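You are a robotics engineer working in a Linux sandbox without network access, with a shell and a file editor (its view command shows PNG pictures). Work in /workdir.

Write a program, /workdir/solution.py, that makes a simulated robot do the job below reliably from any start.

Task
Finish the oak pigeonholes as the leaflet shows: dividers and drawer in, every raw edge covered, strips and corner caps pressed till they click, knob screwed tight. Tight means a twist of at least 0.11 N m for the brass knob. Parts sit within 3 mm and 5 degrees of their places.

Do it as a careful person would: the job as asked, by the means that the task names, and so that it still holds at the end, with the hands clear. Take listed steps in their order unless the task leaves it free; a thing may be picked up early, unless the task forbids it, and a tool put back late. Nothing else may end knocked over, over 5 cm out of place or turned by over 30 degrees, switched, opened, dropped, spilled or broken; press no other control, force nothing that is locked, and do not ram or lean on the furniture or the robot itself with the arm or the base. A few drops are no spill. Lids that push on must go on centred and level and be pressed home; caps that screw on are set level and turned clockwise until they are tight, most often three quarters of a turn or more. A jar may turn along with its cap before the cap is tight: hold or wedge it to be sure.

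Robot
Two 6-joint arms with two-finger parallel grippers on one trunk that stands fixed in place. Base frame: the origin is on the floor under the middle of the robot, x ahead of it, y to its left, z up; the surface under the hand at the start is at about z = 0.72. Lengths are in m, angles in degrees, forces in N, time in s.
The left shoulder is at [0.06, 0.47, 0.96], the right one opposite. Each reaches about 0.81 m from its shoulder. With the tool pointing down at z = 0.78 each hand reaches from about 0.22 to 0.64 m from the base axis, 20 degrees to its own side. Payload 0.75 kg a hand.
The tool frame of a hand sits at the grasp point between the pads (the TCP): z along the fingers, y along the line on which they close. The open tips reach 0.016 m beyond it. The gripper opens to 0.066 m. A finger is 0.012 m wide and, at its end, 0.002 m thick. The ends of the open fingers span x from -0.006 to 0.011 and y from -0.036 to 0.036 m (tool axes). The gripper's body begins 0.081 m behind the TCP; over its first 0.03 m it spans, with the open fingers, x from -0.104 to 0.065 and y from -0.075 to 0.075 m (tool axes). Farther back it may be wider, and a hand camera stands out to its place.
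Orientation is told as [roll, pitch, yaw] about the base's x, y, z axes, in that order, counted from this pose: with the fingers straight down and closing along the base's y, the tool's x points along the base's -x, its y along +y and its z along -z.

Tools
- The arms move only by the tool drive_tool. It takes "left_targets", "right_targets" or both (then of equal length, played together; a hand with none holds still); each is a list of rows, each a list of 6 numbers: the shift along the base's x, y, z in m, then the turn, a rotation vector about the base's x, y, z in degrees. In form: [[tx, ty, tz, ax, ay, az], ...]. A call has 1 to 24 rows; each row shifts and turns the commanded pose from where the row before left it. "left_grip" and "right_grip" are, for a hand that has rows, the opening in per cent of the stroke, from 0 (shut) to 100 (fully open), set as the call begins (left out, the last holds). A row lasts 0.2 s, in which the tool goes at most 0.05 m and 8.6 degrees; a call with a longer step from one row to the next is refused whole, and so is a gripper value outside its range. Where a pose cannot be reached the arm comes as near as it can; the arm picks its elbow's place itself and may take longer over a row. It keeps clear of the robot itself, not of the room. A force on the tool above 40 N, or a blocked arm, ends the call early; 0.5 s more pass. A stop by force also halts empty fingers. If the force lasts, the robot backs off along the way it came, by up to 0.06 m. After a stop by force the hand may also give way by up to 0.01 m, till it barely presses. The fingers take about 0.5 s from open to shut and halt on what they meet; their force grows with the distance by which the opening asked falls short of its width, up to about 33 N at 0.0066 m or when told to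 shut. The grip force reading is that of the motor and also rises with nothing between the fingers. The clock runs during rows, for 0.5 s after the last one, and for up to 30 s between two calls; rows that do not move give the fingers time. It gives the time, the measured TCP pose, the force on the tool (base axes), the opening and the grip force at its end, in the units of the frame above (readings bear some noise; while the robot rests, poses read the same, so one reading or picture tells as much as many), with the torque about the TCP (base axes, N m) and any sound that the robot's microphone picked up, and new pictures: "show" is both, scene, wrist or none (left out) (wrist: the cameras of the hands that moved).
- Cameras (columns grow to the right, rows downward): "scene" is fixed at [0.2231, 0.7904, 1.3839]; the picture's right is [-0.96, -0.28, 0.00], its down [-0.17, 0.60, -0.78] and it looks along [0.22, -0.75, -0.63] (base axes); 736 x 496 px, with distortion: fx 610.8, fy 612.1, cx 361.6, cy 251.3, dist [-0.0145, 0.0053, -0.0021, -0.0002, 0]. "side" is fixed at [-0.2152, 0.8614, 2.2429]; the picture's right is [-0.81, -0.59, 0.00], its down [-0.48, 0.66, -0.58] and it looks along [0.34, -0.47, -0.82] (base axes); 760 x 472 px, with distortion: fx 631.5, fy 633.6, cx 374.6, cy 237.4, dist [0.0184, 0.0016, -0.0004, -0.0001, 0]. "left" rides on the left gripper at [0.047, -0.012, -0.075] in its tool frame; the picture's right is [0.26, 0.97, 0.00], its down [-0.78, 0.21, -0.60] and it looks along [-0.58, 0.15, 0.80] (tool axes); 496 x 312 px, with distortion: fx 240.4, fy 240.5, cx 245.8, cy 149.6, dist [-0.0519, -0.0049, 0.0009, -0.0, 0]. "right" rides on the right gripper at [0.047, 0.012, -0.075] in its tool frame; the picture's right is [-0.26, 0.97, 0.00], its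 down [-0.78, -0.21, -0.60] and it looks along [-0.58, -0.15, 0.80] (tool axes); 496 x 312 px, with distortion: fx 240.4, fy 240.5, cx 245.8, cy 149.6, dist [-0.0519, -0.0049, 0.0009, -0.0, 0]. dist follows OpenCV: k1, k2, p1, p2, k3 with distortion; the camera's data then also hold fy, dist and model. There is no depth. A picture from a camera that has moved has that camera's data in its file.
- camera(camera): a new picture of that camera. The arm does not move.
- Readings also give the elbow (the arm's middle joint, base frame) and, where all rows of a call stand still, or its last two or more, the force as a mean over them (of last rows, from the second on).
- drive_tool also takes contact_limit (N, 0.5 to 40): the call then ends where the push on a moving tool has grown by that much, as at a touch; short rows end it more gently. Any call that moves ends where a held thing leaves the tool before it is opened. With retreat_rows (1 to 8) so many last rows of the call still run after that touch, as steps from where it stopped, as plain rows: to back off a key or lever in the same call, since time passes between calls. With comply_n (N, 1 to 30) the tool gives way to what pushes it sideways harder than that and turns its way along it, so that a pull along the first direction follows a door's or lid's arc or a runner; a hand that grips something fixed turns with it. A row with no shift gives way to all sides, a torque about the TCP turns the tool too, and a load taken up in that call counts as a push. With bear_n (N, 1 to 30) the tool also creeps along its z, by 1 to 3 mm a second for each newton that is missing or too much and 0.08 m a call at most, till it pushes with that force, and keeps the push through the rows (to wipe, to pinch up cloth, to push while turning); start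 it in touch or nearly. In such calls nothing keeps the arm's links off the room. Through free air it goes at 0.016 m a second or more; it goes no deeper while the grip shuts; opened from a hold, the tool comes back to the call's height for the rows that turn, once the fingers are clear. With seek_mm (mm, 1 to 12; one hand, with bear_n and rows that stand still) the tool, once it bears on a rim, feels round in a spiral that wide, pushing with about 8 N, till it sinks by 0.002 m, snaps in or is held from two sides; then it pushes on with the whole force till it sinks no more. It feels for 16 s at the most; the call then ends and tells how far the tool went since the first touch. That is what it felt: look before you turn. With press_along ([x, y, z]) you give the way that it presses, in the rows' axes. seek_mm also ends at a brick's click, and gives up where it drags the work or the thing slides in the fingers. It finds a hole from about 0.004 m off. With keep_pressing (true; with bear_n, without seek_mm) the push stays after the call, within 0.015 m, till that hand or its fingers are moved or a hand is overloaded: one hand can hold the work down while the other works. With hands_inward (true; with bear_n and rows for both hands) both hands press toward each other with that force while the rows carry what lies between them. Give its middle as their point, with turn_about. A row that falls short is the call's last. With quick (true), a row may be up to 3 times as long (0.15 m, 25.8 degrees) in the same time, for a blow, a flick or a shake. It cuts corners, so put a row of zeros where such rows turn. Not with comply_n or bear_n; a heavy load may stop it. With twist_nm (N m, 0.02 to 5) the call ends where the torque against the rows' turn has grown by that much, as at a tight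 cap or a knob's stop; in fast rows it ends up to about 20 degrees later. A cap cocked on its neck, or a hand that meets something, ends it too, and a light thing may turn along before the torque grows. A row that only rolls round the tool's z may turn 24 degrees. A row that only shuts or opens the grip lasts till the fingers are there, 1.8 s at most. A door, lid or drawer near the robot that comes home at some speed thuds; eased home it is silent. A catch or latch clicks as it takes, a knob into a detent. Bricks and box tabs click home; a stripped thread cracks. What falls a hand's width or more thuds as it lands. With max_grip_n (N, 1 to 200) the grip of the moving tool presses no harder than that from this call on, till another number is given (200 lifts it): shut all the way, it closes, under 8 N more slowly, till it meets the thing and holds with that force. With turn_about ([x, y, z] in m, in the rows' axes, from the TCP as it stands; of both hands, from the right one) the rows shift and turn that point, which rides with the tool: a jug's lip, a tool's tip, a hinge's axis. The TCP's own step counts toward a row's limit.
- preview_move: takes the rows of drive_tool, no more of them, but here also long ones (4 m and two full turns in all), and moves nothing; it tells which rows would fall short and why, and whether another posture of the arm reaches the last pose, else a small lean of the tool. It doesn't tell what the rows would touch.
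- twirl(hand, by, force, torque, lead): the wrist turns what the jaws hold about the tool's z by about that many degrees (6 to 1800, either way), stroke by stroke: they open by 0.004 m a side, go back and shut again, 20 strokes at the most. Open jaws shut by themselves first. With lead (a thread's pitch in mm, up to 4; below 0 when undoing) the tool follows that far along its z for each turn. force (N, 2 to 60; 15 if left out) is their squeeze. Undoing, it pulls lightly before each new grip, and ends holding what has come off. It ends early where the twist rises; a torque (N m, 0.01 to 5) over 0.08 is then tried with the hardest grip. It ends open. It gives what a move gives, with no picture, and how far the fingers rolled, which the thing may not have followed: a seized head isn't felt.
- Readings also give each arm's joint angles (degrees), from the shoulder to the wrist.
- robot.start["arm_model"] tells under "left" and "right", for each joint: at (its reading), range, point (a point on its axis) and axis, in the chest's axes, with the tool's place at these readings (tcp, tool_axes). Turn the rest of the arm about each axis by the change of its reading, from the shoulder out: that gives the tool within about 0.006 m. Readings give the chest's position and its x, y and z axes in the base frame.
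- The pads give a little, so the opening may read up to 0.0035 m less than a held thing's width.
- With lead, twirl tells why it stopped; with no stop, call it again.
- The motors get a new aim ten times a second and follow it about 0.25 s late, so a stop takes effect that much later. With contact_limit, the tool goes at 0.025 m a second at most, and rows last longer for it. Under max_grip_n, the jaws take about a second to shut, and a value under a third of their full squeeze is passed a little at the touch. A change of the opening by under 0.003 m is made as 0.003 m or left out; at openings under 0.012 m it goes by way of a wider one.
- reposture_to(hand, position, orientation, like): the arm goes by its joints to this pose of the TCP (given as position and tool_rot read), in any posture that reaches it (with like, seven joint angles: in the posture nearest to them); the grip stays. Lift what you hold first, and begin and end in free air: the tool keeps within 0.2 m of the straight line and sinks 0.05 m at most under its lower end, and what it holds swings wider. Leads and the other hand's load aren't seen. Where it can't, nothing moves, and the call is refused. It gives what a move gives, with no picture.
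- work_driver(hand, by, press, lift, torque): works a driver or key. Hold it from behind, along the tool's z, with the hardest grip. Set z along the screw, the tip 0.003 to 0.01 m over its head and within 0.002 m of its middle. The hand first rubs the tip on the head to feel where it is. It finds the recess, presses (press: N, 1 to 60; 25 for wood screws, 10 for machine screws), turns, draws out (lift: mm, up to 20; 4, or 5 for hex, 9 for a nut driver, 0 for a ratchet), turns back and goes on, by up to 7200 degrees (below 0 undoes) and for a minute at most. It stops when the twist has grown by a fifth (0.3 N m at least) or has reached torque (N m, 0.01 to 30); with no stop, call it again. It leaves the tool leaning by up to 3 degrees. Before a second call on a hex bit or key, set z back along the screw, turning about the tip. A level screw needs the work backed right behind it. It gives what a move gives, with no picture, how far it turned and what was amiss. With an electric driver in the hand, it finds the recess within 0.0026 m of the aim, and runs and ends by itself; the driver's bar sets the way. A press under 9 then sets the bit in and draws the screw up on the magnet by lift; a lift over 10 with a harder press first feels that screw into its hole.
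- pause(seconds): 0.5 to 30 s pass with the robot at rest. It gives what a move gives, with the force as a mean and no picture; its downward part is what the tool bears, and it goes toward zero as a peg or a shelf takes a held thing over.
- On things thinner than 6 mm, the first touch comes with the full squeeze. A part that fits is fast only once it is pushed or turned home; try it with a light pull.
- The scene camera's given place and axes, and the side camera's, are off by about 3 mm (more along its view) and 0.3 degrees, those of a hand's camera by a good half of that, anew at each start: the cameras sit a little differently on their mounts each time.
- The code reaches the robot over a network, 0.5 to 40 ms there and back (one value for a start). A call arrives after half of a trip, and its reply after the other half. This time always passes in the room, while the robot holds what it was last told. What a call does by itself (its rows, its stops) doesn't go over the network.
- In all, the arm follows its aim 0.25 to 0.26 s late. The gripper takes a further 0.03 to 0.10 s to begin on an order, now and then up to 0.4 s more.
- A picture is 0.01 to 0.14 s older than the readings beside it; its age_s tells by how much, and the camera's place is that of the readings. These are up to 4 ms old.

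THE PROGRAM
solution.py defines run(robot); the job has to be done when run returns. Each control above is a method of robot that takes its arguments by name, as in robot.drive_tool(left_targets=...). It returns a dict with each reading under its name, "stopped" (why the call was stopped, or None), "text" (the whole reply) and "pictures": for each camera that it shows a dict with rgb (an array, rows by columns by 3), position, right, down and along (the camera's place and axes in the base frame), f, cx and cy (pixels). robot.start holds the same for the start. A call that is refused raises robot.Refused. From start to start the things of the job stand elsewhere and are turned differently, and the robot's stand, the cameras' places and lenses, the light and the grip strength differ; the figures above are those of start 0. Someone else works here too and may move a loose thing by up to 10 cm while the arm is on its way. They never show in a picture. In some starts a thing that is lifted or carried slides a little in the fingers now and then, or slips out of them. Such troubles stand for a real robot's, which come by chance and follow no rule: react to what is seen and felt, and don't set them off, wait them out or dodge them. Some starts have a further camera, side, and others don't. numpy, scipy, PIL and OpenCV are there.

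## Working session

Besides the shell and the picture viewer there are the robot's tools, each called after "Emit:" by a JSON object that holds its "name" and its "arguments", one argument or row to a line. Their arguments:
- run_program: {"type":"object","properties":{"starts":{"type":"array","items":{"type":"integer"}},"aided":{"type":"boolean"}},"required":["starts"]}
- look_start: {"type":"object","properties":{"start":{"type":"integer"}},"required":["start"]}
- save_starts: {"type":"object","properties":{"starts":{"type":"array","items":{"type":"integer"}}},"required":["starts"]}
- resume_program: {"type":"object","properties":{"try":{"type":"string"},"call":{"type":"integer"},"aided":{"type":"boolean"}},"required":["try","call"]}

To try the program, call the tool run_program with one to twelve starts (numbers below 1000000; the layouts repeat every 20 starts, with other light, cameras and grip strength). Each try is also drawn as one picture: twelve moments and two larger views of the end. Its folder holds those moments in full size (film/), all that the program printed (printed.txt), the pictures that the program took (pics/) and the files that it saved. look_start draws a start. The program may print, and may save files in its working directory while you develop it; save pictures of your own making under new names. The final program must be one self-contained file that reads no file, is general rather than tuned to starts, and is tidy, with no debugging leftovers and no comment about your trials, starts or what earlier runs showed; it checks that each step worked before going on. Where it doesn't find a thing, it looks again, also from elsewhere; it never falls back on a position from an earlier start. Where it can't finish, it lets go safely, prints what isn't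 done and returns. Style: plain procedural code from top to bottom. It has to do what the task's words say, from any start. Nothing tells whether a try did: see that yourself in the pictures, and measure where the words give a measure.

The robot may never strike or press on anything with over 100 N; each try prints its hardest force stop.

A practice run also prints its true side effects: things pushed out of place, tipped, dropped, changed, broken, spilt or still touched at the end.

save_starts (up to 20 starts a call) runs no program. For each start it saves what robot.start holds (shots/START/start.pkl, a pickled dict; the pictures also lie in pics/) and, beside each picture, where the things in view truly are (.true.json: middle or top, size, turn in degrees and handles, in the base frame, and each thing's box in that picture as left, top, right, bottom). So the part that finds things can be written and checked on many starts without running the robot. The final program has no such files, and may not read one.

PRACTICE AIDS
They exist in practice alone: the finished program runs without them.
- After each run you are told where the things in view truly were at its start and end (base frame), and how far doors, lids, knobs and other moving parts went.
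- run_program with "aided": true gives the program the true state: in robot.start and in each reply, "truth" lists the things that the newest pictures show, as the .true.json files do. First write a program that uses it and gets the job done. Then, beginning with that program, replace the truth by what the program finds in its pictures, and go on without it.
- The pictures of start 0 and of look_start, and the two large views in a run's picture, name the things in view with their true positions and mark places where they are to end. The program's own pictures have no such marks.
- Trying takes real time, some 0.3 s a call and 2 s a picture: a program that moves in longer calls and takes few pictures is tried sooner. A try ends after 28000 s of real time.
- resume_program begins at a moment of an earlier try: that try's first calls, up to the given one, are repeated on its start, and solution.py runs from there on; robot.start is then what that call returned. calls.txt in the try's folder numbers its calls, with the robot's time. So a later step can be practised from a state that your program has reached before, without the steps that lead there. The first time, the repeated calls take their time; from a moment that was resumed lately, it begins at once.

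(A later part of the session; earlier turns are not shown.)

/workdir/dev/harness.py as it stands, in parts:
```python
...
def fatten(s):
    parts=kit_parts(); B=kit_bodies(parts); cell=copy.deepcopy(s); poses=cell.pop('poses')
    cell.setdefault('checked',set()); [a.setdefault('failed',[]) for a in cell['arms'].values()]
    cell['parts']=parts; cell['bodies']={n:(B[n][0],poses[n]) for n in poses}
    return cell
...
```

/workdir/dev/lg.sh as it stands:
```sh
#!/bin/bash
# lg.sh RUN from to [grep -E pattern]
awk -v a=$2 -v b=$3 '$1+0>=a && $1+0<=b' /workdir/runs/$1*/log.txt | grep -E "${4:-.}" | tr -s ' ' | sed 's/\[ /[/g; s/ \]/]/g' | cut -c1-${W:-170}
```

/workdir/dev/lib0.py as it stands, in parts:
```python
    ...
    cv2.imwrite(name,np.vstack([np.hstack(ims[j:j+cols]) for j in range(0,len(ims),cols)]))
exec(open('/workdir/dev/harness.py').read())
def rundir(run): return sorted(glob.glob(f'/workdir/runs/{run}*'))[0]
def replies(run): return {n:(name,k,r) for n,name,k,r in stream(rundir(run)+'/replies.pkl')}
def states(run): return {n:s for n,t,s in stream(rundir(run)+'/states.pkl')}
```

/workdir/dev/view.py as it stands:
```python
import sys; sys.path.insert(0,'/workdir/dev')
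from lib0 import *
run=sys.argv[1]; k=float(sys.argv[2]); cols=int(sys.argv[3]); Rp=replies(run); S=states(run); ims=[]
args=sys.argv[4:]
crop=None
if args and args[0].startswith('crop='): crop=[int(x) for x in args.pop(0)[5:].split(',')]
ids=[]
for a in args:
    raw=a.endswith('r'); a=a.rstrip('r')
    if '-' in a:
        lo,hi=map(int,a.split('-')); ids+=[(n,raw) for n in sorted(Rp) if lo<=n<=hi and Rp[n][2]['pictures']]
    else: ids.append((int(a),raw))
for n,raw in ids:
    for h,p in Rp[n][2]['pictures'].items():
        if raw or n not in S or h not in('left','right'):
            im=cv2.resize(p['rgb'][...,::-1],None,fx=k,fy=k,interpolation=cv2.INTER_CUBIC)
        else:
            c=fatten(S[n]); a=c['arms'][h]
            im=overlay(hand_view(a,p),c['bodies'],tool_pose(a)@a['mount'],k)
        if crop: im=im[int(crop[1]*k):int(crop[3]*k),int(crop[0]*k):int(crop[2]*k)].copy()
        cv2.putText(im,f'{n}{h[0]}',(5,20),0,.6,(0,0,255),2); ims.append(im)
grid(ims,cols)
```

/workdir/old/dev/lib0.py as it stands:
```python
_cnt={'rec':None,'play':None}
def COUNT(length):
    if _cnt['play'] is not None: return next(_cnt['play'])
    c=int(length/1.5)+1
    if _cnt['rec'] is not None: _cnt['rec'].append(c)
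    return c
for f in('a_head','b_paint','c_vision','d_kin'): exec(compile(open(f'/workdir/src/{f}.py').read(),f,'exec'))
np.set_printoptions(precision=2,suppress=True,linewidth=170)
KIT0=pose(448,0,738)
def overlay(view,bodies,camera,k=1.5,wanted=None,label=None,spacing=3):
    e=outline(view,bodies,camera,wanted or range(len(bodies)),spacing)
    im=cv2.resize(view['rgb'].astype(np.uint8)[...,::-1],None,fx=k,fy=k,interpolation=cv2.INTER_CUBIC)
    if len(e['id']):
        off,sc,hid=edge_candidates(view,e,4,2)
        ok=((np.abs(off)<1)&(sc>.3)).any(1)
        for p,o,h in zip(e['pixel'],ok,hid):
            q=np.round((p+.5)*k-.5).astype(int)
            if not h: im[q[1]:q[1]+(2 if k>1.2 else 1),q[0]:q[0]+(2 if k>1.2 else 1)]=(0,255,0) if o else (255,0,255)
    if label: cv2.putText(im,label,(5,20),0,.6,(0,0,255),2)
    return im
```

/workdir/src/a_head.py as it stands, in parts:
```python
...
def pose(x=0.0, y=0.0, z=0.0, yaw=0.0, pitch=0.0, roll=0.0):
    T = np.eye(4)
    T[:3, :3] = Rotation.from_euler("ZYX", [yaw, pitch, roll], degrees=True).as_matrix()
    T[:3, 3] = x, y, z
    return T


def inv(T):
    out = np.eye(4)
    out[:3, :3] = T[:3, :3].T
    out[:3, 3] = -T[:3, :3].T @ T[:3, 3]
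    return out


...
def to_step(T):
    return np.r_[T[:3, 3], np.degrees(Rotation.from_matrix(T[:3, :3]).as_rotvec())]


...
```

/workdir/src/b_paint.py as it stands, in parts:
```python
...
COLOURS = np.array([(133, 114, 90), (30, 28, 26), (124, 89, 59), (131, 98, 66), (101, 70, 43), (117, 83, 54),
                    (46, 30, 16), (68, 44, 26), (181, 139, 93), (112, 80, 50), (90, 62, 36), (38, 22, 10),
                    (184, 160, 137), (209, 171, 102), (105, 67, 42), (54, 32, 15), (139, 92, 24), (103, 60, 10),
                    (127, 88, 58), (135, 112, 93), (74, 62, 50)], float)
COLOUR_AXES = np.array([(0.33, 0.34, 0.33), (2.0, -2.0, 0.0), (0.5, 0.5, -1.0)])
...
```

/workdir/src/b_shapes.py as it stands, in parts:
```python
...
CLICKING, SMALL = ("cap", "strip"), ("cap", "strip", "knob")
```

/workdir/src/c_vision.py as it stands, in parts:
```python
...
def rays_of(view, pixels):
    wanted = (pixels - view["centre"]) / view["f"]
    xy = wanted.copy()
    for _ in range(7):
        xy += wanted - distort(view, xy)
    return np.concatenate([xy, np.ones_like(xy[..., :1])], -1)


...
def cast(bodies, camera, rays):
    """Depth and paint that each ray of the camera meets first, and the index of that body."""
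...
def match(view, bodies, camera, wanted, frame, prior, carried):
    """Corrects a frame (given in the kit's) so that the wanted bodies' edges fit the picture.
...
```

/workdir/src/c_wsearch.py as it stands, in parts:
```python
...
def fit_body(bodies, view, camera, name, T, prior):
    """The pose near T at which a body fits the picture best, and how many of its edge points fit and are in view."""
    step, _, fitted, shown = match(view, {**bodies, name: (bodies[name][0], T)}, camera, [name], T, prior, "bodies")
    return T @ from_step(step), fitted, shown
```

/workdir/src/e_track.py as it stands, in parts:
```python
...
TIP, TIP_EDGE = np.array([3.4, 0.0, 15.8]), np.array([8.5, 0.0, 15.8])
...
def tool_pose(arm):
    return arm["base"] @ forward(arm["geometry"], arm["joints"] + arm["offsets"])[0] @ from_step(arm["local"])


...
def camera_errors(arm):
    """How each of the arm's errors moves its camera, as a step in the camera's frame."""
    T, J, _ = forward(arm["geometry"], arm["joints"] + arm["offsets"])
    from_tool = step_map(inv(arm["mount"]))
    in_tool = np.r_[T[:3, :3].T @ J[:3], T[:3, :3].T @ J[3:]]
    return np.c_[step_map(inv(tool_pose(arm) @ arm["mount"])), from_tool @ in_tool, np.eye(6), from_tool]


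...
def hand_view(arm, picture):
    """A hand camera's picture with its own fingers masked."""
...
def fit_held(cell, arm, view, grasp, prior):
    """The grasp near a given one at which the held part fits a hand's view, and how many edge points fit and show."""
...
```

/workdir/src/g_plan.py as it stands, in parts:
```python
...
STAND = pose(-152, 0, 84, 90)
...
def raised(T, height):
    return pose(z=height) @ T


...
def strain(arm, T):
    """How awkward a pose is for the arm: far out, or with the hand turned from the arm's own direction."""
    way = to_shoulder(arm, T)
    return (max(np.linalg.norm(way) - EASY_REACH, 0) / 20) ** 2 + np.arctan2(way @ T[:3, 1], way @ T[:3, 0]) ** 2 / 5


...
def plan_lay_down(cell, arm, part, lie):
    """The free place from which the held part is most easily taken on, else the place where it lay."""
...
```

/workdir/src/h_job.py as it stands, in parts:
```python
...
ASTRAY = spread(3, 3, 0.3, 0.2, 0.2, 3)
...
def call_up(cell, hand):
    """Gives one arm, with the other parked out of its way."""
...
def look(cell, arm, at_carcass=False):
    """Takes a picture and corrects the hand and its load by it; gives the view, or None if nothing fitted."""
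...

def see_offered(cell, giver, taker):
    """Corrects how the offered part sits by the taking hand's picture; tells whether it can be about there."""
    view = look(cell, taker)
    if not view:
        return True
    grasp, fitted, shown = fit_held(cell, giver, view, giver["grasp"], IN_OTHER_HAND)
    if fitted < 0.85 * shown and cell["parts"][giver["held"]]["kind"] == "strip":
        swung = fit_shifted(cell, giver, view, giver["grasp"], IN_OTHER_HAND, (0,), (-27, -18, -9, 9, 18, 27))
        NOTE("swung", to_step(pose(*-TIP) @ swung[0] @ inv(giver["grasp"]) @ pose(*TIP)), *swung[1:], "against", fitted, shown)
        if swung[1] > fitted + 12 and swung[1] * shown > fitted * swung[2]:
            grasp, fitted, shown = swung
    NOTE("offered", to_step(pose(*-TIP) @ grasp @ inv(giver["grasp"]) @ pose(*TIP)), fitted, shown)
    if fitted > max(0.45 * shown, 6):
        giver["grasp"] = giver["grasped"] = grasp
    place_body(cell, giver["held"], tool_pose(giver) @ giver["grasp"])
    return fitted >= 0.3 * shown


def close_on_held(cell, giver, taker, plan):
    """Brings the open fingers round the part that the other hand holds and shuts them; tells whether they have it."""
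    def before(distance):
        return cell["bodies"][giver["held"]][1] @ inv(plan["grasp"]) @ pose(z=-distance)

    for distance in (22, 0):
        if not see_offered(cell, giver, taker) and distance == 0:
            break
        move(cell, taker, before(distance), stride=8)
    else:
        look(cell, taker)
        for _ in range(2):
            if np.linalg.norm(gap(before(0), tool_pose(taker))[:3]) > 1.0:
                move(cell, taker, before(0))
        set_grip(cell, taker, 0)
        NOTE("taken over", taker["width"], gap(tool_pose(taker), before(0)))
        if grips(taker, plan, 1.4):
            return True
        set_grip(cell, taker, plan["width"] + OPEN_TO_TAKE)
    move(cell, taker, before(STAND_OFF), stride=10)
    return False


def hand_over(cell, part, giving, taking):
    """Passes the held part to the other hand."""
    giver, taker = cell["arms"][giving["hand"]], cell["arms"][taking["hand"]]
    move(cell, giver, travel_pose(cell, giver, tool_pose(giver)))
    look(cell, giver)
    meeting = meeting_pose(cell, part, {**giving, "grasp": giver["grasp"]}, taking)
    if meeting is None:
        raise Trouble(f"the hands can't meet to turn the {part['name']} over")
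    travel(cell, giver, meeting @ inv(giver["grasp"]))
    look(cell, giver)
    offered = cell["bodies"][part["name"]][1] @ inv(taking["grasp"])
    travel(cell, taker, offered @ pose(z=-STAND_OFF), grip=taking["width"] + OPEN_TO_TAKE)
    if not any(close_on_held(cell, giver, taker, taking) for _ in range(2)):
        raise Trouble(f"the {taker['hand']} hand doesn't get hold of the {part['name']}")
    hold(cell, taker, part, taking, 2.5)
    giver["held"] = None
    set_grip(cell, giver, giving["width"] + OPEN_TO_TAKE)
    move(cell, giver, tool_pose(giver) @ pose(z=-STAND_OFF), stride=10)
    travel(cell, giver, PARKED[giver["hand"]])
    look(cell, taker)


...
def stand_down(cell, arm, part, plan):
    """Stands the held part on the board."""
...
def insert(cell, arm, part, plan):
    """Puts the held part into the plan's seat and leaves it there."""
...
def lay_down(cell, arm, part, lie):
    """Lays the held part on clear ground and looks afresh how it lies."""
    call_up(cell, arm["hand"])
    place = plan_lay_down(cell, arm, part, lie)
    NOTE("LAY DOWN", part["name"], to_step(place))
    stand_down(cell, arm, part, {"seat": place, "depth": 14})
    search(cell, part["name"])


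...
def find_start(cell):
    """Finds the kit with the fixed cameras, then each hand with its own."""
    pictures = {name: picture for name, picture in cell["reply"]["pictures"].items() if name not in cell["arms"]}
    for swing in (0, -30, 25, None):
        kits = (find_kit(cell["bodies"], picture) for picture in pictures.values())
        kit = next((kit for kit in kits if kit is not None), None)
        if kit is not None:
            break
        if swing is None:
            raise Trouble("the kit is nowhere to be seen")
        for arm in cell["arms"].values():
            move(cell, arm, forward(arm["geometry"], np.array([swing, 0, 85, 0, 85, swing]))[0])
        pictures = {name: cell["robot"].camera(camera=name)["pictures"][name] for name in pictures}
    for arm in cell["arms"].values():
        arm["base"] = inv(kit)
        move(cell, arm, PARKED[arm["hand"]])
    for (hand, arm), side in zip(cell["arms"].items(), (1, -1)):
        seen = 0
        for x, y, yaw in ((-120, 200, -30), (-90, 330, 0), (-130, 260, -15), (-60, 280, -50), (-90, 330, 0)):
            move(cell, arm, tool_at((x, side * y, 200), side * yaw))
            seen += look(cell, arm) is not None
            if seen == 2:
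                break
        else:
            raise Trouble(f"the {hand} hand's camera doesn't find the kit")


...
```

```bash
cd /workdir; cp old/src_ctx13/c_vision.py old/src_ctx13/e_track.py src/; python3 - <<'E'
def sub(p,a,b,n=1):
    s=open(p).read(); assert s.count(a)==n,(p,a,s.count(a)); open(p,'w').write(s.replace(a,b))
h='src/h_job.py'; s=open(h).read(); o=open('old/src_ctx13/h_job.py').read()
s=s[:s.index('def see_offered')]+o[o.index('def close_on_held'):o.index('def hand_over')]+s[s.index('def hand_over'):]
open(h,'w').write(s)
sub(h,'''    call_up(cell, arm["hand"])
    place = plan_lay_down''','''    look(cell, call_up(cell, arm["hand"]))
    place = plan_lay_down''')
E
diff old/src_ctx13 src | grep -c '^[<>]'; diff old/src_ctx13/h_job.py src/h_job.py; cat tmp/j1.py
```

```text
75
56a57,60
> def is_parked(arm):
>     return np.linalg.norm(gap(PARKED[arm["hand"]], tool_pose(arm))[:3]) < 30
> 
> 
60c64
<         if other != hand and np.linalg.norm(gap(PARKED[other], tool_pose(arm))[:3]) > 30:
---
>         if other != hand and not is_parked(arm):
117c121
<         for T in likely_poses(view, camera, part["shape"], pose(*centre, part["foot"][2]), 130, 5):
---
>         for T in [part["nest"], *likely_poses(view, camera, part["shape"], pose(*centre, part["foot"][2]), 130, 5)]:
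154c158
<         if odds is not None and odds > 0.2:
---
>         if odds is not None and odds > 0.15:
507,508c511,513
<             home = has_clicked(cell) if clicks else gap(tool_pose(arm), spot)[2] < 1.8
<             if home:
---
>             height = gap(tool_pose(arm), spot)[2]
>             home, beside = (has_clicked(cell), height > 5.5) if clicks else (height < 1.8, False)
>             if home or beside:
511,512c516,517
<         if home:
<             return True
---
>         if home or beside:
>             return home
565c570
<     call_up(cell, arm["hand"])
---
>     look(cell, call_up(cell, arm["hand"]))
571a577,592
> def let_go(cell, arm):
>     """Frees a hand and lifts it; a part that it holds aloft is first set down on the board."""
>     part = cell["parts"].get(arm["held"])
>     if part and apply(cell["bodies"][part["name"]][1], part["shape"]["points"])[:, 2].min() > RIM + 2:
>         seats = [pose(*STAND[:2, 3], part["foot"][2], yaw) for yaw in (90, -90)]
>         seat = min(seats, key=lambda T: strain(arm, T @ inv(arm["grasp"])))
>         if part["kind"] in SMALL:
>             seat = plan_lay_down(cell, arm, part, raised(seat, -part["foot"][2] / 2) @ pose(roll=90))
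>         return stand_down(cell, arm, part, {"seat": seat, "depth": max(part["depths"][0], 14)})
>     arm["held"] = None
>     if arm["width"] > 1 and cell["reply"][arm["hand"] + "_grasp_force"] > 3:
>         set_grip(cell, arm, arm["width"] + OPEN_TO_LEAVE)
>     if not is_parked(arm):
>         move(cell, arm, travel_pose(cell, arm, raised(tool_pose(arm), 45)), stride=15)
> 
> 
604c625
<         NOTE("PLAN PUSH", name, pushing["hand"], pushing["dev"])
---
>         NOTE("PLAN PUSH", name, pushing["hand"], pushing["shift"], to_step(pushing["tool"]))
608c629
<     NOTE("PLAN", name, lifting["dev"], lifting["cost"], plan and plan["dev"], plan and plan["final"])
---
>     NOTE("PLAN", name, lifting["hand"], lifting["cost"], apply(inv(lifting["grasp"]), TIP), lifting["grasp"][2, :3], plan and (plan["hand"], plan["final"]))
628c649
<     """Takes a part home, leg by leg; after a trouble that leaves the hands empty it is looked for afresh."""
---
>     """Takes a part home, leg by leg; after a trouble it is let go and looked for afresh."""
631d651
<         start = cell["bodies"][name][1]
633a654,655
>                 for arm in cell["arms"].values():
>                     let_go(cell, arm)
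645c667
<             if troubles > 3 or any(arm["held"] for arm in cell["arms"].values()):
---
>             if troubles > 3:
649,650d670
<             if part["kind"] not in SMALL:
<                 place_body(cell, name, start)
764,775d783
< 
< 
< def let_go(cell, arm):
<     """Frees a hand: a part that isn't in a hole is first set down on the board."""
<     if arm["held"]:
<         part = cell["parts"][arm["held"]]
<         if apply(tool_pose(arm) @ arm["grasp"], (0, 0, -part["foot"][2]))[2] > RIM + 2:
<             seats = (pose(*STAND[:2, 3], part["foot"][2], yaw) for yaw in (90, -90))
<             seat = min(seats, key=lambda T: np.linalg.norm(to_shoulder(arm, T @ inv(arm["grasp"]))))
<             return stand_down(cell, arm, part, {"seat": seat, "depth": part["depths"][0]})
<     arm["held"] = None
<     set_grip(cell, arm, arm["width"] + OPEN_TO_LEAVE)
job=run
def run(robot):
    job(Proxy(robot))
```

```bash
cd /workdir; python3 - <<'E'
def sub(p,a,b,n=1):
    s=open(p).read(); assert s.count(a)==n,(p,a,s.count(a)); open(p,'w').write(s.replace(a,b))
h='src/h_job.py'
sub(h,'''        seats = [pose(*STAND[:2, 3], part["foot"][2], yaw) for yaw in (90, -90)]
        seat = min(seats, key=lambda T: strain(arm, T @ inv(arm["grasp"])))
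        if part["kind"] in SMALL:
            seat = plan_lay_down(cell, arm, part, raised(seat, -part["foot"][2] / 2) @ pose(roll=90))
        return stand_down(cell, arm, part, {"seat": seat, "depth": max(part["depths"][0], 14)})
''','''        seats = (pose(*STAND[:2, 3], part["foot"][2], yaw) for yaw in (90, -90))
        seat = min(seats, key=lambda T: strain(arm, T @ inv(arm["grasp"])))
        stand_down(cell, call_up(cell, arm["hand"]), part, {"seat": seat, "depth": part["depths"][0]})
''')
E
cat runs/04[12]*/log.txt | grep -E "^[0-9]+ press " | tr -d '[]' | awk '{print $3, $6}' | sort -k2 -n | awk '{printf "%s:%s ",$1,$2}'; echo; cat runs/041*/log.txt | grep -E "^[0-9]+ pressed" | awk '{print $(NF-5)=="True"||$(NF-4)=="True"||$(NF-6)=="True"}' | sort | uniq -c
```

```text
21:-1.64 21:-1.52 21:-0.96 21:-0.87 3:-0.85 21:-0.74 3:-0.71 27:-0.6 21:-0.55 15:-0.53 21:-0.45 15:-0.43 15:-0.41 3:-0.37 10:-0.32 21:-0.32 3:-0.31 10:-0.25 3:-0.22 21:-0.21 3:-0.16 3:-0.13 3:-0.12 3:-0.1 21:-0.09 3:-0.09 27:-0.01 10:-0. 3:-0. 3:0.01 3:0.01 3:0.05 21:0.08 3:0.13 15:0.16 3:0.16 3:0.16 10:0.2 21:0.21 3:0.22 15:0.23 3:0.25 15:0.29 15:0.31 10:0.35 10:0.36 21:0.38 21:0.42 21:0.45 15:0.48 10:0.49 3:0.5 10:0.51 15:0.54 10:0.62 15:0.65 15:0.67 21:0.67 10:0.68 21:0.7 10:0.73 15:0.75 15:0.75 21:0.77 10:0.78 10:0.78 21:0.88 10:0.89 21:0.9 21:0.9 21:0.92 10:0.94 10:0.95 10:1. 10:1.02 10:1.05 15:1.1 21:1.17 15:1.19 10:1.27 10:1.28 15:1.49 15:1.49 10:1.5 10:1.5 15:1.55 10:1.58 15:1.59 10:1.6 10:1.64 15:1.72 10:1.73 15:1.88 10:1.95 15:1.95 10:1.98 15:2.01 15:2.08 10:2.12 10:2.21 15:6.92 21:6.92 10:7.03 
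    150 0
```

```bash
cd /workdir; cat > tmp/s2.py <<'E'
import glob,re,collections
C=collections.Counter(); W=[]
for d in sorted(glob.glob('/workdir/runs/04[12]*')):
    cur=None
    for l in open(d+'/log.txt'):
        m=re.match(r'\d+ PLAN (.*?) \(',l)
        if m and 'PUSH' not in l: cur=m.group(1); seen=[]; bad=0
        if cur and ' hand ' in l and 'BAD' in l: bad+=1
        if cur and re.match(r'\d+ see '+cur+r' \[',l): f,s=map(int,l.split()[-2:]); seen.append((f,s))
        if cur and re.match(r'\d+ shows '+cur,l): seen.append((99,99) if 'None' not in l else (0,0))
        if cur and re.match(r'\d+ grip ',l):
            good=sum(s>=12 and f>.45*s for f,s in seen); some=sum(s>=12 and f>.25*s for f,s in seen); C[(cur.split()[-1],good,some,bad)]+=1
            if not good: W.append((d[-7:],l.split()[0],cur,seen))
            cur=None
for k in sorted(C): print(k,C[k])
print(W)
E
python3 tmp/s2.py
```

```text
('cap', 0, 0, 3) 2
('cap', 1, 1, 0) 33
('cap', 1, 1, 1) 1
('cap', 2, 2, 0) 85
('divider', 2, 2, 0) 95
('drawer', 0, 0, 1) 1
('drawer', 1, 1, 1) 13
('drawer', 2, 2, 0) 1
('drawer', 2, 2, 1) 5
('knob', 2, 2, 0) 23
('strip', 0, 0, 3) 1
('strip', 1, 1, 2) 11
('strip', 2, 2, 0) 267
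('upright', 2, 2, 0) 71
[('start91', '744', 'drawer', [(0, 0), (0, 0)]), ('start95', '654', 'right divider strip', []), ('start99', '338', 'near left cap', []), ('start99', '374', 'near left cap', [])]
```

```bash
cd /workdir; W=150 dev/lg.sh 042_start91 735 745; W=150 dev/lg.sh 041_start80 670 690 "drawer|hand" | head -14; grep -c "found drawer" runs/0[34]*/log.txt | grep -v ":0"; python3 dev/view.py 042_start91 1 3 735-744 && cp tmp/m.png tmp/m1.png
```

```text
735 move right [-0.59 -0.71 -0.44 -0.23 0.25 -0.22]
735 == CHECK middle divider strip clock 1409.2 real 2921 cpu 227
735 PLAN drawer ('left', 28, 0, 20, 0, 0) 0.62 ('left', 28, 0, 20, 0, 0) True
736 move right [0.81 0.21 0.36 -0.24 0.08 0.48]
737 move left [-1.6 1.93 -2.38 0.22 0.07 0.09]
738 hand left [1.15 -0.17 -0.26 0.05 -0.17 -0.08] 80 96 
738 see drawer [0. 0. 0. 0. 0. 0.] 0 0
739 move left [1.28 -0.45 0.42 -0.13 -0.12 0.13]
740 hand left [0.78 0.27 -0.33 0.05 -0.13 -0.07] 51 64 
740 see drawer [0. 0. 0. 0. 0. 0.] 0 0
741 move left [0.16 0.36 1.59 -0.25 -0.06 0.07]
742 hand left [-0.28 -0.02 -0.01 0.01 -0.02 0.] 27 28 BAD
743 move left [0.35 0.23 0.43 0.31 0.08 -0.03]
744 grip drawer 52.4 of 54 [0.14 -0.49 0.41 0.21 0.08 0.33]
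745 move left [-1.23 -0.12 -1.6 0.31 -0. 0.11]
671 PLAN drawer ('left', 28, 0, 15, 0, 0) 0.5 ('left', 28, 0, 15, 0, 0) True
674 hand left [1.1 -0.34 -0.63 0.06 -0.12 -0.07] 103 105 
674 see drawer [0. 0. 0. 0. 0. 0.] 0 0
676 hand left [0.55 0.21 -0.42 0.05 -0.12 -0.06] 72 76 
676 see drawer [-1.31 0.79 0.02 0. -0.01 0.48] 12 15
678 hand left [-0.15 0.01 -0.04 0. -0.01 -0.02] 16 16 BAD
679 grip drawer 52.2 of 54 [-0.12 0.2 0.06 -0.09 -0.13 0.02]
682 hand left [-0.59 0.41 0.39 -0.08 0.08 0.01] 104 118 
684 hand left [-0.44 0.09 0.09 -0.03 0.08 -0.01] 105 119 
690 level drawer 8.77
runs/038_start62/log.txt:5
runs/040_start69/log.txt:1
runs/042_start100/log.txt:1
runs/042_start92/log.txt:1
```

View /workdir/tmp/m1.png

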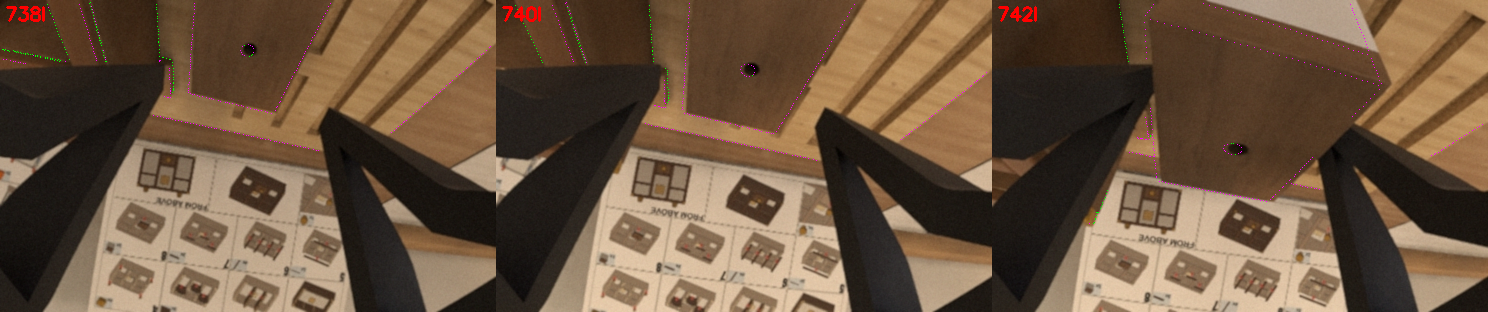

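```bash
cd /workdir; for r in 042_start92 042_start100 040_start69; do n=$(grep "found drawer" runs/$r/log.txt | head -1 | cut -d' ' -f1); echo $r; W=150 dev/lg.sh $r 0 $n "see drawer|search drawer|found drawer|PLAN" | tail -14; done; cat > tmp/o5.py <<'E'
import sys; sys.path.insert(0,'/workdir/dev')
from lib0 import *
for run in sys.argv[1:]:
    L=[int(l.split()[0]) for l in open(rundir(run)+'/log.txt') if ' see drawer' in l]
    Rp=replies(run); S=states(run); out=[]
    for n in L[:1]+L[8:9]+L[-2:]:
        c=fatten(S[n]); (h,p),=Rp[n][2]['pictures'].items(); a=c['arms'][h]; v=hand_view(a,p)
        rr,cc=np.mgrid[2:312:4,2:496:4]; px=np.c_[cc.ravel(),rr.ravel()].astype(float)
        d,pa,_=cast(c['bodies'],tool_pose(a)@a['mount'],rays_of(v,px)); rgb=v['rgb'][rr.ravel(),cc.ravel()]; ok=v['robot'][rr.ravel(),cc.ravel()]==0
        m=lambda k: np.median(rgb[ok&(pa==k)],0) if np.sum(ok&(pa==k))>25 else np.full(3,np.nan)
        out.append(f"{n} {m(FRONT).round()} {m(BOARD).round()} {((np.log(m(FRONT)+12)-np.log(m(BOARD)+12))@COLOUR_AXES.T).round(2)}")
    print(run[-2:],' | '.join(o for o in out if 'nan' not in o))
print((np.log(COLOURS[FRONT]+12)-np.log(COLOURS[BOARD]+12))@COLOUR_AXES.T)
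E
python3 tmp/o5.py 041_start{78,80,81,83,84,85,87,88} 042_start9{0,1,5,6} 2>&1 | tr -s ' '
```

```text
042_start92
313 see drawer [0.73 0.48 0.02 -0.02 0.06 0.47] 84 104
315 see drawer [-0.58 -1.34 -0. -0.01 0. -1.75] 17 48
317 search drawer [-9.41 225.06 92. 0.01 0. 0.27] 67 72
317 search drawer [-9.4 225.03 91.99 -0. -0.04 -179.97] 59 65
317 search drawer [64.6 97.42 92. 0. 0. 88.72] 0 0
317 search drawer [64.6 97.42 92. -0. -0. -91.28] 0 0
317 search drawer [65.63 113.45 92. 0.01 -0. 88.79] 21 55
317 search drawer [65.46 113.39 92. 0.01 0. -91.15] 20 53
317 search drawer [-9.36 213.18 92.01 -0. -0. 0.21] 47 98
317 search drawer [-9.35 215.86 92. 0.02 0. -179.83] 34 102
317 search drawer [51.24 97.3 92.01 0. 0. 89.78] 10 23
317 search drawer [51.35 98.1 92.01 0.01 0. -90.49] 10 37
317 == CHECK found drawer clock 579.7 real 1389 cpu 84
317 PLAN near left cap ('left', 7.7, 270, 0, 0, 0) 0.19 ('left', 7.7, 270, 0, 0, 0) True
042_start100
59 PLAN right upright ('right', 36, 180, 15, 0, 180) 0.45 ('right', 36, 180, 15, 0, 180) True
62 see drawer [0.46 -0.17 -0. -0. -0. -0.11] 0 16
65 search drawer [-38.65 231.96 92.01 0.02 0.05 0.47] 65 75
65 search drawer [-38.66 231.81 92.01 -0.09 0. -179.52] 56 67
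65 search drawer [65.54 96.92 91.99 -0. 0. 89.39] 12 25
65 search drawer [65.43 96.9 92. 0. -0.01 -90.52] 12 43
65 search drawer [-137.19 107.47 92. -0.02 -0.02 89.81] 20 81
65 search drawer [-137.15 108.32 92. 0.02 -0.02 -90.19] 21 79
65 search drawer [95.41 268.16 92. 0. -0. 0.3] 7 56
65 search drawer [95.58 268.12 92. 0. -0. -179.66] 8 57
65 search drawer [-53.07 232.05 92. -0. -0. 0.23] 27 80
65 search drawer [-52.95 231.89 92. 0.01 -0.01 -179.26] 20 72
65 == CHECK found drawer clock 115.2 real 329 cpu 19
65 PLAN right upright ('right', 36, 180, 10, 0, 180) 0.5 ('right', 36, 180, 10, 0, 180) True
040_start69
14 see drawer [-0.56 -0.35 0.03 0.03 0.05 -0.28] 123 136
38 PLAN knob ('left', 105, -15, 0, 2) 1.02 ('right', 9, 0, 0, 0, 45) True
41 see drawer [3.8 0.96 0.03 0.01 -0.01 -0.83] 9 119
43 search drawer [-51.22 229.79 92. -0. -0.01 5.65] 49 67
43 search drawer [-51.25 229.83 91.99 0.02 -0.15 -174.36] 69 89
43 search drawer [65.56 97.33 92. 0. -0. 90.06] 11 32
43 search drawer [73.94 97.49 92.05 -0. 0. -89.93] 23 46
43 search drawer [87.63 268.18 92. -0. 0. 0.22] 10 57
43 search drawer [87.89 268.17 92.01 -0. 0. -179.89] 13 58
43 search drawer [65.57 107.91 91.99 0. -0. 90.05] 10 32
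43 search drawer [74.01 109.14 92.04 0. 0. -89.47] 18 44
43 search drawer [65.5 113. 91.99 -0. 0. 90.35] 18 64
43 search drawer [65.53 113.13 91.98 0. 0. -89.83] 17 88
43 == CHECK found drawer clock 124.3 real 299 cpu 46
78 690 [90. 59. 37.] [178. 129. 82.] [-0.65 0.13 -0. ] | 692 [84. 56. 35.] [178. 129. 83.] [-0.71 0.09 -0. ]
80 674 [118. 77. 49.] [205. 150. 98.] [-0.57 0.17 0.03] | 676 [96. 62. 39.] [177. 130. 84.] [-0.62 0.18 0.03]
81 645 [118. 79. 51.] [191. 145. 97.] [-0.51 0.2 0.05] | 647 [120. 81. 53.] [202. 154. 103.] [-0.54 0.19 0.04]
83 921 [84. 57. 35.] [156. 116. 74.] [-0.59 0.12 0.02] | 923 [87. 59. 37.] [171. 128. 83.] [-0.65 0.13 0.02]
84 678 [100. 68. 44.] [174. 132. 88.] [-0.56 0.17 0.03] | 680 [94. 64. 41.] [173. 132. 88.] [-0.61 0.16 0.04]
85 650 [108. 74. 46.] [178. 136. 88.] [-0.52 0.17 0.04] | 652 [108. 74. 47.] [186. 143. 92.] [-0.55 0.18 0.02]
87 639 [81. 58. 37.] [145. 113. 73.] [-0.55 0.11 -0. ] | 641 [73. 52. 33.] [139. 108. 70.] [-0.6 0.11 -0. ]
88 659 [85. 59. 38.] [155. 119. 80.] [-0.59 0.14 0.03] | 661 [83. 57. 37.] [159. 123. 83.] [-0.64 0.17 0.03]
90 915 [94. 64. 40.] [167. 126. 82.] [-0.57 0.15 0.03] | 917 [82. 56. 34.] [154. 116. 75.] [-0.61 0.13 0.04]
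91 738 [85. 58. 37.] [154. 116. 75.] [-0.57 0.13 0. ] | 740 [92. 64. 41.] [174. 132. 85.] [-0.61 0.12 -0.01]
95 851 [104. 77. 52.] [178. 148. 103.] [-0.56 0.19 0.05] | 853 [98. 73. 49.] [176. 147. 103.] [-0.6 0.18 0.05]
96 831 [94. 65. 41.] [166. 128. 85.] [-0.57 0.16 0.05] | 833 [94. 65. 41.] [175. 136. 90.] [-0.63 0.17 0.04]
[-0.08 0.13 0.05]
```

```bash
cd /workdir; cat > tmp/o6.py <<'E'
import sys; sys.path.insert(0,'/workdir/dev')
from lib0 import *
old=COLOURS[FRONT].copy()
for run in sys.argv[1:]:
    LL=open(rundir(run)+'/log.txt').read().split('\n')
    L=[int(l.split()[0]) for l in LL if ' see drawer' in l and not l.endswith(' 0 0')][::4]
    a0=[int(l.split()[0]) for l in LL if ' PLAN drawer' in l][0]
    Rp=replies(run); S=states(run)
    for n in L+[n for n in sorted(S) if a0<n<a0+75 and n in Rp and Rp[n][2]['pictures']]:
        out=[]
        for col in old,(92,62,40):
            COLOURS[FRONT]=col
            c=fatten(S[n]); (h,p),=Rp[n][2]['pictures'].items(); a=c['arms'][h]; v=hand_view(a,p); cam=tool_pose(a)@a['mount']
            if a['held']=='drawer':
                g,f,s=fit_held(c,a,v,a['grasped'],a['play']); out.append(f"held {to_step(pose(*-TIP)@g@inv(a['grasped'])@pose(*TIP)).round(1)} {f}/{s}")
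            elif 'drawer' in c['fitted']:
                H=camera_errors(a); st,_,f,s=match(v,c['bodies'],cam,['carcass']+c['fitted'],cam,H@a['cov']@H.T,'camera'); out.append(f"hand {st.round(1)} {f}/{s}")
            else:
                T,f,s=fit_body(c['bodies'],v,cam,'drawer',c['bodies']['drawer'][1],ASTRAY); out.append(f"see {to_step(T)[[0,1,5]].round(1)} {f}/{s}")
        print(run[-2:],n,' | '.join(out))
E
(OMP_NUM_THREADS=1 python3 tmp/o6.py 041_start80 041_start87 > tmp/a.txt &  OMP_NUM_THREADS=1 python3 tmp/o6.py 042_start91 042_start95 > tmp/b.txt; wait); cat tmp/a.txt tmp/b.txt | tr -s ' ' | sed 's/\[ /[/g; s/ \]/]/g'
```

```text
80 62 see [-10.2 226. -0.4] 13/14 | see [-10.1 225.5 0.3] 14/14
80 172 see [-9.8 224.9 0.2] 189/227 | see [-9.8 224.7 0.2] 124/159
80 225 see [-9.9 224.6 0.1] 78/82 | see [-9.9 224.6 0.2] 69/73
80 290 see [-9.7 225.5 -0.8] 69/116 | see [-9.7 225.5 -0.8] 69/116
80 676 see [-10.7 225.4 0.4] 12/15 | see [-11. 225.8 -1.4] 69/107
80 674 see [-9.4 224.6 -0.1] 0/0 | see [-10.4 224.9 -0.1] 94/94
80 676 see [-10.7 225.4 0.4] 12/15 | see [-11. 225.8 -1.4] 69/107
80 678 see [-10.4 225.3 0.] 86/112 | see [-10.4 225.2 -0.1] 156/156
80 682 held [-0.1 0.5 -0.1 0.7 -0.1 0.6] 64/106 | held [-0.2 0.5 -0.1 0.6 -0.1 0.6] 121/130
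80 684 held [-0.1 0.5 -0.2 0.8 -0. 0.6] 65/108 | held [-0.1 0.5 -0.2 0.6 -0.1 0.6] 119/130
80 692 held [-0.1 0.4 -0.2 0.8 -0.3 0.8] 93/127 | held [-0.2 0.5 -0.1 0.5 -0.5 0.7] 93/106
80 700 see [-65.5 -1. -90.] 38/39 | see [-65.6 -0.9 -90.1] 13/14
80 705 hand [-0.1 -0. 0.1 -0. 0. 0.] 282/321 | hand [-0.1 -0. 0.1 -0. 0. 0.] 282/321
80 707 hand [-0.1 -0.1 0.1 -0. -0. -0.] 70/75 | hand [-0.1 -0.1 0.1 -0. -0. -0.] 70/75
80 709 hand [-0. 0. -0. -0. -0. -0.] 34/38 | hand [-0. 0. -0. -0. -0. -0.] 34/38
80 713 hand [-0.1 0. 0. 0. 0. -0.] 414/485 | hand [-0.1 0. 0. 0. 0. -0.] 414/465
80 715 hand [-0.1 -0.1 -0. -0. 0. 0.] 405/488 | hand [-0.1 -0.1 -0. -0. 0. 0.] 392/453
80 720 hand [0.1 0.1 -0. 0. -0. -0.] 386/448 | hand [-0. -0. -0.1 0. -0. 0.] 364/413
80 723 hand [-0.1 0. -0. -0. 0. -0.] 514/602 | hand [-0. 0.1 0.1 0. 0. -0.] 494/578
80 726 hand [-0.1 0. -0. 0. 0. 0.] 502/679 | hand [-0.2 0.1 0. 0. 0. 0.] 477/652
80 728 hand [0. -0. -0.1 0. 0. -0.] 302/522 | hand [-0. -0. -0.1 0. 0. -0.] 294/517
80 735 hand [0. 0. 0. 0. -0. -0.] 253/478 | hand [0.1 -0. -0. 0. -0. -0.] 242/464
80 743 hand [0. 0. 0. 0. -0. 0.] 236/481 | hand [0. 0. 0. 0. -0. 0.] 228/473
87 63 see [-9.4 225. -0.2] 16/16 | see [-9.4 224.9 -0.3] 13/15
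87 183 see [-9.8 224.8 0.1] 54/68 | see [-9.7 224.7 0.5] 25/44
87 241 see [-9.8 223.8 0.1] 77/78 | see [-9.8 223.8 0.] 63/69
87 305 see [-9.4 224.7 -0.7] 86/115 | see [-9.4 224.7 -0.7] 86/115
87 641 see [-10.1 225.7 0.2] 25/43 | see [-10.2 225.5 -0.1] 87/119
87 639 see [-9.8 224.2 -0.1] 0/0 | see [-10.1 225. -0.1] 85/90
87 641 see [-10.1 225.7 0.2] 25/43 | see [-10.2 225.5 -0.1] 87/119
87 643 see [-10.3 225.7 -0.2] 96/133 | see [-10.4 225.6 -0.2] 171/173
87 648 held [0. 0.7 -0.3 0.8 0.2 0.4] 79/122 | held [-0. 0.8 -0.4 0.7 0.1 0.4] 130/139
87 650 held [0. 0.7 -0.3 0.9 0.2 0.5] 74/121 | held [-0. 0.7 -0.4 0.7 0.1 0.4] 125/139
87 658 held [-0. 0.7 -0.3 0.8 -0.3 0.7] 72/125 | held [-0.1 0.8 -0.3 0.5 -0.4 0.6] 103/121
87 669 see [-66.4 -0.2 -90.] 57/57 | see [-66.5 -0.1 -90.] 42/42
87 674 hand [-0.1 -0. 0.2 -0. 0. -0.] 296/314 | hand [-0.1 -0. 0.2 -0. 0. -0.] 296/314
87 676 hand [-0. -0.1 0. -0. -0. 0.] 75/78 | hand [-0. -0.1 0. -0. -0. 0.] 75/78
87 678 hand [-0. 0. -0. -0. -0. -0.] 35/36 | hand [-0. 0. -0. -0. -0. -0.] 35/36
87 682 hand [0. 0.1 0. 0. -0. -0.] 420/499 | hand [-0.1 0.1 0. 0. 0. 0.] 391/469
87 684 hand [-0. 0.1 0. 0. -0. 0.] 470/533 | hand [-0.1 0.1 0. 0. 0. -0.] 438/498
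87 689 hand [-0. 0.1 -0. 0. 0. -0.] 386/453 | hand [-0.1 -0. -0.1 0. 0. -0.] 364/422
87 692 hand [-0.1 -0.1 -0. -0. 0. 0.] 487/610 | hand [0.1 -0. 0.1 -0. 0. 0.] 470/582
87 695 hand [0. 0. -0. 0. -0. -0.] 497/641 | hand [-0.2 0.2 0.1 0. 0. 0.] 461/615
87 697 hand [0.1 0. 0. 0. -0. -0.] 261/484 | hand [0. 0. -0. 0. -0. -0.] 260/478
87 704 hand [0.2 -0. -0. 0. -0. -0.] 190/396 | hand [0. 0.1 0.1 0. -0. 0.] 193/384
87 710 hand [0.3 0.2 0.1 0.1 -0.1 -0.] 234/454 | hand [0.2 0.3 0.2 0.1 -0.1 -0.1] 240/437
91 60 see [-10. 225.3 -0.2] 15/16 | see [-10. 225.1 0.2] 15/15
91 172 see [-9.5 224.8 0.1] 188/214 | see [-9.5 224.7 0.1] 112/138
91 228 see [-10. 224.7 -0.] 78/79 | see [-10. 224.7 -0.] 64/70
91 324 see [-9.3 224.8 -0.6] 58/94 | see [-9.3 224.8 -0.6] 58/94
91 738 see [-9.8 224.8 -0.8] 0/0 | see [-10.8 225.8 -0.1] 82/88
91 740 see [-9.8 224.8 -0.8] 0/0 | see [-10.8 226.2 0.] 74/101
91 742 see [-11. 226.5 0.] 65/104 | see [-11.1 226.5 -0.1] 142/146
91 747 held [0.8 0.2 -0.6 0.3 -1.6 -0.2] 42/98 | held [1.6 0.6 -1. -0.3 -0. -0.2] 108/118
91 749 held [1.4 1. -0.9 -1.1 -0.4 -0.3] 69/97 | held [1.6 0.6 -1. -0.3 -0. -0.2] 103/117
91 757 held [0.5 0.3 -0.8 -0.4 -1.7 0.4] 43/104 | held [0.8 0.6 -0.9 -1.1 -0.9 0.2] 65/112
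91 767 see [-65.9 -0. -89.8] 46/46 | see [-65.9 -0. -89.8] 35/35
91 772 hand [-0. -0.1 0. -0. 0. -0.] 272/329 | hand [-0. -0.1 0. -0. 0. -0.] 272/329
91 774 hand [0.1 0.1 -0. 0. -0. -0.] 152/168 | hand [0.1 0.1 -0. 0. -0. -0.] 152/168
91 776 hand [0. -0. 0. -0. 0. 0.] 38/40 | hand [0. -0. 0. -0. 0. 0.] 38/40
91 781 hand [-0. 0.1 0. 0. 0. 0.] 360/446 | hand [-0.1 0.1 0.1 0. 0. 0.] 343/426
91 783 hand [0.1 -0.1 -0. -0. -0. -0.] 287/379 | hand [-0. -0.1 0.1 -0. -0. -0.] 262/351
91 788 hand [-0. -0. -0. -0. 0. 0.] 313/439 | hand [-0.1 -0. 0. -0. 0. 0.] 308/405
91 791 hand [-0.1 0.1 0. 0. 0. -0.] 423/594 | hand [-0.1 0.1 0. 0. 0. -0.] 406/579
91 794 hand [-0.1 0.1 -0. 0. 0. 0.] 543/658 | hand [-0.2 0.1 -0. 0. 0. 0.] 513/628
91 796 hand [0. 0. -0. 0. -0. -0.] 288/487 | hand [0. 0. -0. 0. 0. -0.] 284/484
91 802 hand [-0.1 0.1 0. 0.1 0. -0.] 244/445 | hand [-0. 0.1 -0. 0.1 0. -0.] 240/441
91 808 hand [0. 0.1 0. 0.1 -0. -0.] 217/487 | hand [-0. 0.1 0. 0.1 -0. -0.] 209/475
95 62 see [-9.8 225.7 -0.1] 18/18 | see [-9.8 225.1 0.5] 15/16
95 170 see [-9.6 224.9 0.2] 168/185 | see [-9.6 224.9 0.4] 107/120
95 257 see [-9.8 223.9 0.2] 99/104 | see [-9.8 224. 0.2] 84/88
95 304 see [-10.8 225.1 -0.1] 46/51 | see [-10.8 225.1 -0.1] 46/51
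95 468 see [-10.3 224.3 -0.6] 59/63 | see [-10.3 224.3 -0.3] 54/61
95 851 see [-8.7 223.8 -0.4] 0/0 | see [-9.7 225.1 -0.3] 87/91
95 853 see [-10. 225.5 0.2] 37/47 | see [-10.5 225.6 -0.7] 104/124
95 855 see [-10.2 225.5 -0.1] 111/129 | see [-10.3 225.4 -0.2] 171/172
95 860 held [-0.1 0.7 -0.1 0.5 -0. 0.4] 99/121 | held [-0.1 0.7 -0.2 0.4 0. 0.3] 126/136
95 862 held [-0.1 0.7 -0.2 0.6 0.1 0.4] 107/123 | held [-0.1 0.7 -0.3 0.4 0.1 0.4] 122/135
95 870 held [0.1 1. -0.6 -0.7 1.8 0.6] 113/143 | held [0. 1. -0.5 -1.1 1.7 0.5] 106/124
95 881 see [-65.5 0.2 -89.4] 64/65 | see [-65.7 0.3 -89.7] 41/41
95 886 hand [-0.1 -0.1 -0. -0. -0. -0.] 254/295 | hand [-0.1 -0.1 -0. -0. -0. -0.] 254/295
95 888 hand [0.1 0. 0. 0. -0. -0.] 148/153 | hand [0.1 0. 0. 0. -0. -0.] 148/153
95 890 hand [-0. 0. -0. -0. 0. -0.] 36/40 | hand [-0. 0. -0. -0. 0. -0.] 36/40
95 894 hand [-0.1 -0. -0. -0. 0. 0.] 411/443 | hand [-0.2 -0. 0. -0. 0.1 0.] 393/430
95 896 hand [-0.2 -0.1 -0.1 -0. 0.1 0.] 383/447 | hand [-0.1 -0.1 0.1 -0. 0. 0.] 352/408
95 901 hand [0. -0.1 0. -0. -0. 0.] 404/552 | hand [-0.2 -0. 0. -0. 0. 0.] 394/496
95 904 hand [-0. 0. 0.1 0. 0. -0.] 541/662 | hand [0. -0. -0. 0. 0. -0.] 513/632
95 907 hand [-0. 0.1 -0. 0. 0. -0.] 487/651 | hand [-0. 0.1 -0. 0. 0. -0.] 460/623
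95 909 hand [0.1 0.1 0. 0. -0. -0.] 296/518 | hand [0.1 0.1 0.2 0. -0. -0.] 276/499
95 915 hand [0. 0. 0. 0. -0. -0.] 216/456 | hand [0. 0. 0. 0. -0. -0.] 215/444
95 921 hand [1.1 -0. -0.4 0.1 -0.1 -0.2] 163/402 | hand [1.3 0.1 -0.6 0.1 -0.1 -0.2] 170/395
```

```bash
cd /workdir; sed -i 's/(127, 88, 58), (135, 112, 93)/(92, 62, 40), (135, 112, 93)/' src/b_paint.py; grep -n "92, 62, 40" src/b_paint.py; W=150 dev/lg.sh 042_start99 300 400 "PLAN|hand|grip|fallen|CHECK|TROUB|press|level|entered|\*\*\*|shows" | head -70; python3 dev/view.py 042_start99 1 3 330-338 368-374 && cp tmp/m.png tmp/m1.png
```

```text
9:                    (92, 62, 40), (135, 112, 93), (74, 62, 50)], float)
300 hand left [0.65 0.04 0.21 0.14 -0.08 0.07] 132 136 
302 hand left [0.06 -0.01 0.6 0.03 -0.09 -0.01] 107 116 
304 hand left [-0.11 -0.29 -0.01 -0.01 0.07 -0.] 102 117 
305 grip near left cap 14.4 of 16 [-1. 0.02 -0.73 0.2 -0. 0.16]
308 == CHECK dropped near left cap clock 511.0 real 1330 cpu 50
308 TROUBLE it was dropped on purpose
310 hand left [0.37 0.22 -0.38 -0.04 -0.1 0.06] 384 433 
312 hand left [-0.24 -0.56 0.26 -0.19 0. 0.02] 397 536 
314 hand left [-0.38 -0.24 -0.48 0.08 -0.02 0.1] 279 284 
316 hand left [-0.06 -0.17 0.12 -0.07 0.06 0.] 155 162 
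318 hand left [0.48 -0.09 0.09 0.03 -0.06 0.1] 176 195 
322 hand left [-0.01 -0.08 -0. 0.01 -0.1 0.06] 212 246 
325 hand left [0.13 -0.27 0.36 -0.05 0.08 0.01] 107 118 
329 hand left [0.27 -0.04 0.27 -0.07 -0.07 0.05] 69 143 
329 fallen near left cap [-92.44 238.77 11.28] [-117.2 60.12 0.09] 0.63 5
329 == CHECK found near left cap clock 575.0 real 1447 cpu 75
329 PLAN near left cap ('left', 180, -15, 0, 5.5) 3.22 None None
333 hand left [0.08 -0.11 -0.05 0.02 0.01 -0.01] 23 57 BAD
335 hand left [-0.57 -0.32 0.07 -0.08 0.08 -0.03] 32 76 BAD
337 hand left [-0.27 -0.53 0.51 -0. -0.05 0.] 30 82 BAD
338 grip near left cap 14.5 of 16.0 [-0.89 -0.12 -0.03 0.1 0.06 -0.45]
341 hand left [-0.35 -0.25 0.19 -0.02 0.05 0.01] 31 36 
343 hand left [0.13 -0.03 -0.08 0.01 0.02 -0.03] 1 7 BAD
349 hand left [-0.01 0.71 0.04 0.02 -0.02 0.03] 73 80 
351 hand left [0.13 -1.46 0.3 -0.23 -0.05 -0.12] 433 553 
353 hand left [0. -0.3 -0.21 0.07 0.02 -0.03] 21 45 BAD
355 hand left [0. 0. 0. 0. 0. 0.] 0 0 BAD
357 hand left [0.38 0.4 0.23 0.01 -0. 0.07] 157 174 
359 hand left [0.02 -0.08 -0.09 -0.03 -0.01 -0.08] 54 91 
362 hand left [-0.01 -0.14 -0.2 -0.01 0.04 -0.02] 40 43 
366 hand left [0.03 -0.01 -0.16 -0.02 0. -0.] 30 32 BAD
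366 fallen near left cap [1.75 340.36 -0.8] [176.97 0.01 -179.96] 0.42 3
366 == CHECK found near left cap clock 689.8 real 1654 cpu 103
366 == CHECK staged near left cap clock 689.8 real 1654 cpu 103
366 PLAN near left cap ('left', 0, 0, 0, 2) 0.72 ('right', 7.7, 270, 0, 0, 180) False
369 hand left [0. 0. 0. 0. 0. 0.] 0 0 BAD
371 hand left [0. 0. 0. 0. 0. 0.] 0 0 BAD
373 hand left [0. 0. 0. 0. 0. 0.] 0 0 BAD
374 grip near left cap 14.5 of 16.0 [-0.75 0.19 -0.43 0.08 0.02 -0.49]
377 hand left [0. 0. 0. 0. 0. 0.] 0 0 BAD
379 hand left [-0.1 0.23 -1.53 0.06 0.04 0.07] 151 216 
381 hand right [0.37 -0.53 0.04 0.09 0.02 -0.] 281 352 
383 hand right [-0.12 -0.1 -0.23 0.03 -0.07 -0.02] 236 304 
385 hand right [0.03 0.28 0.1 -0.02 0. -0.02] 199 255 
391 hand right [-0.02 -0.13 -0.06 0.01 0.01 0.02] 152 186 
393 hand right [-0.79 0.25 -0.07 0.06 0.13 -0.01] 553 604 
395 hand right [0.1 0.01 -0.14 -0.01 0. 0.02] 562 608 
399 level near left cap 7.76
400 hand right [-0.07 -0.2 0.05 0.05 -0.07 -0.04] 415 466 
400 entered near left cap 8.1
```

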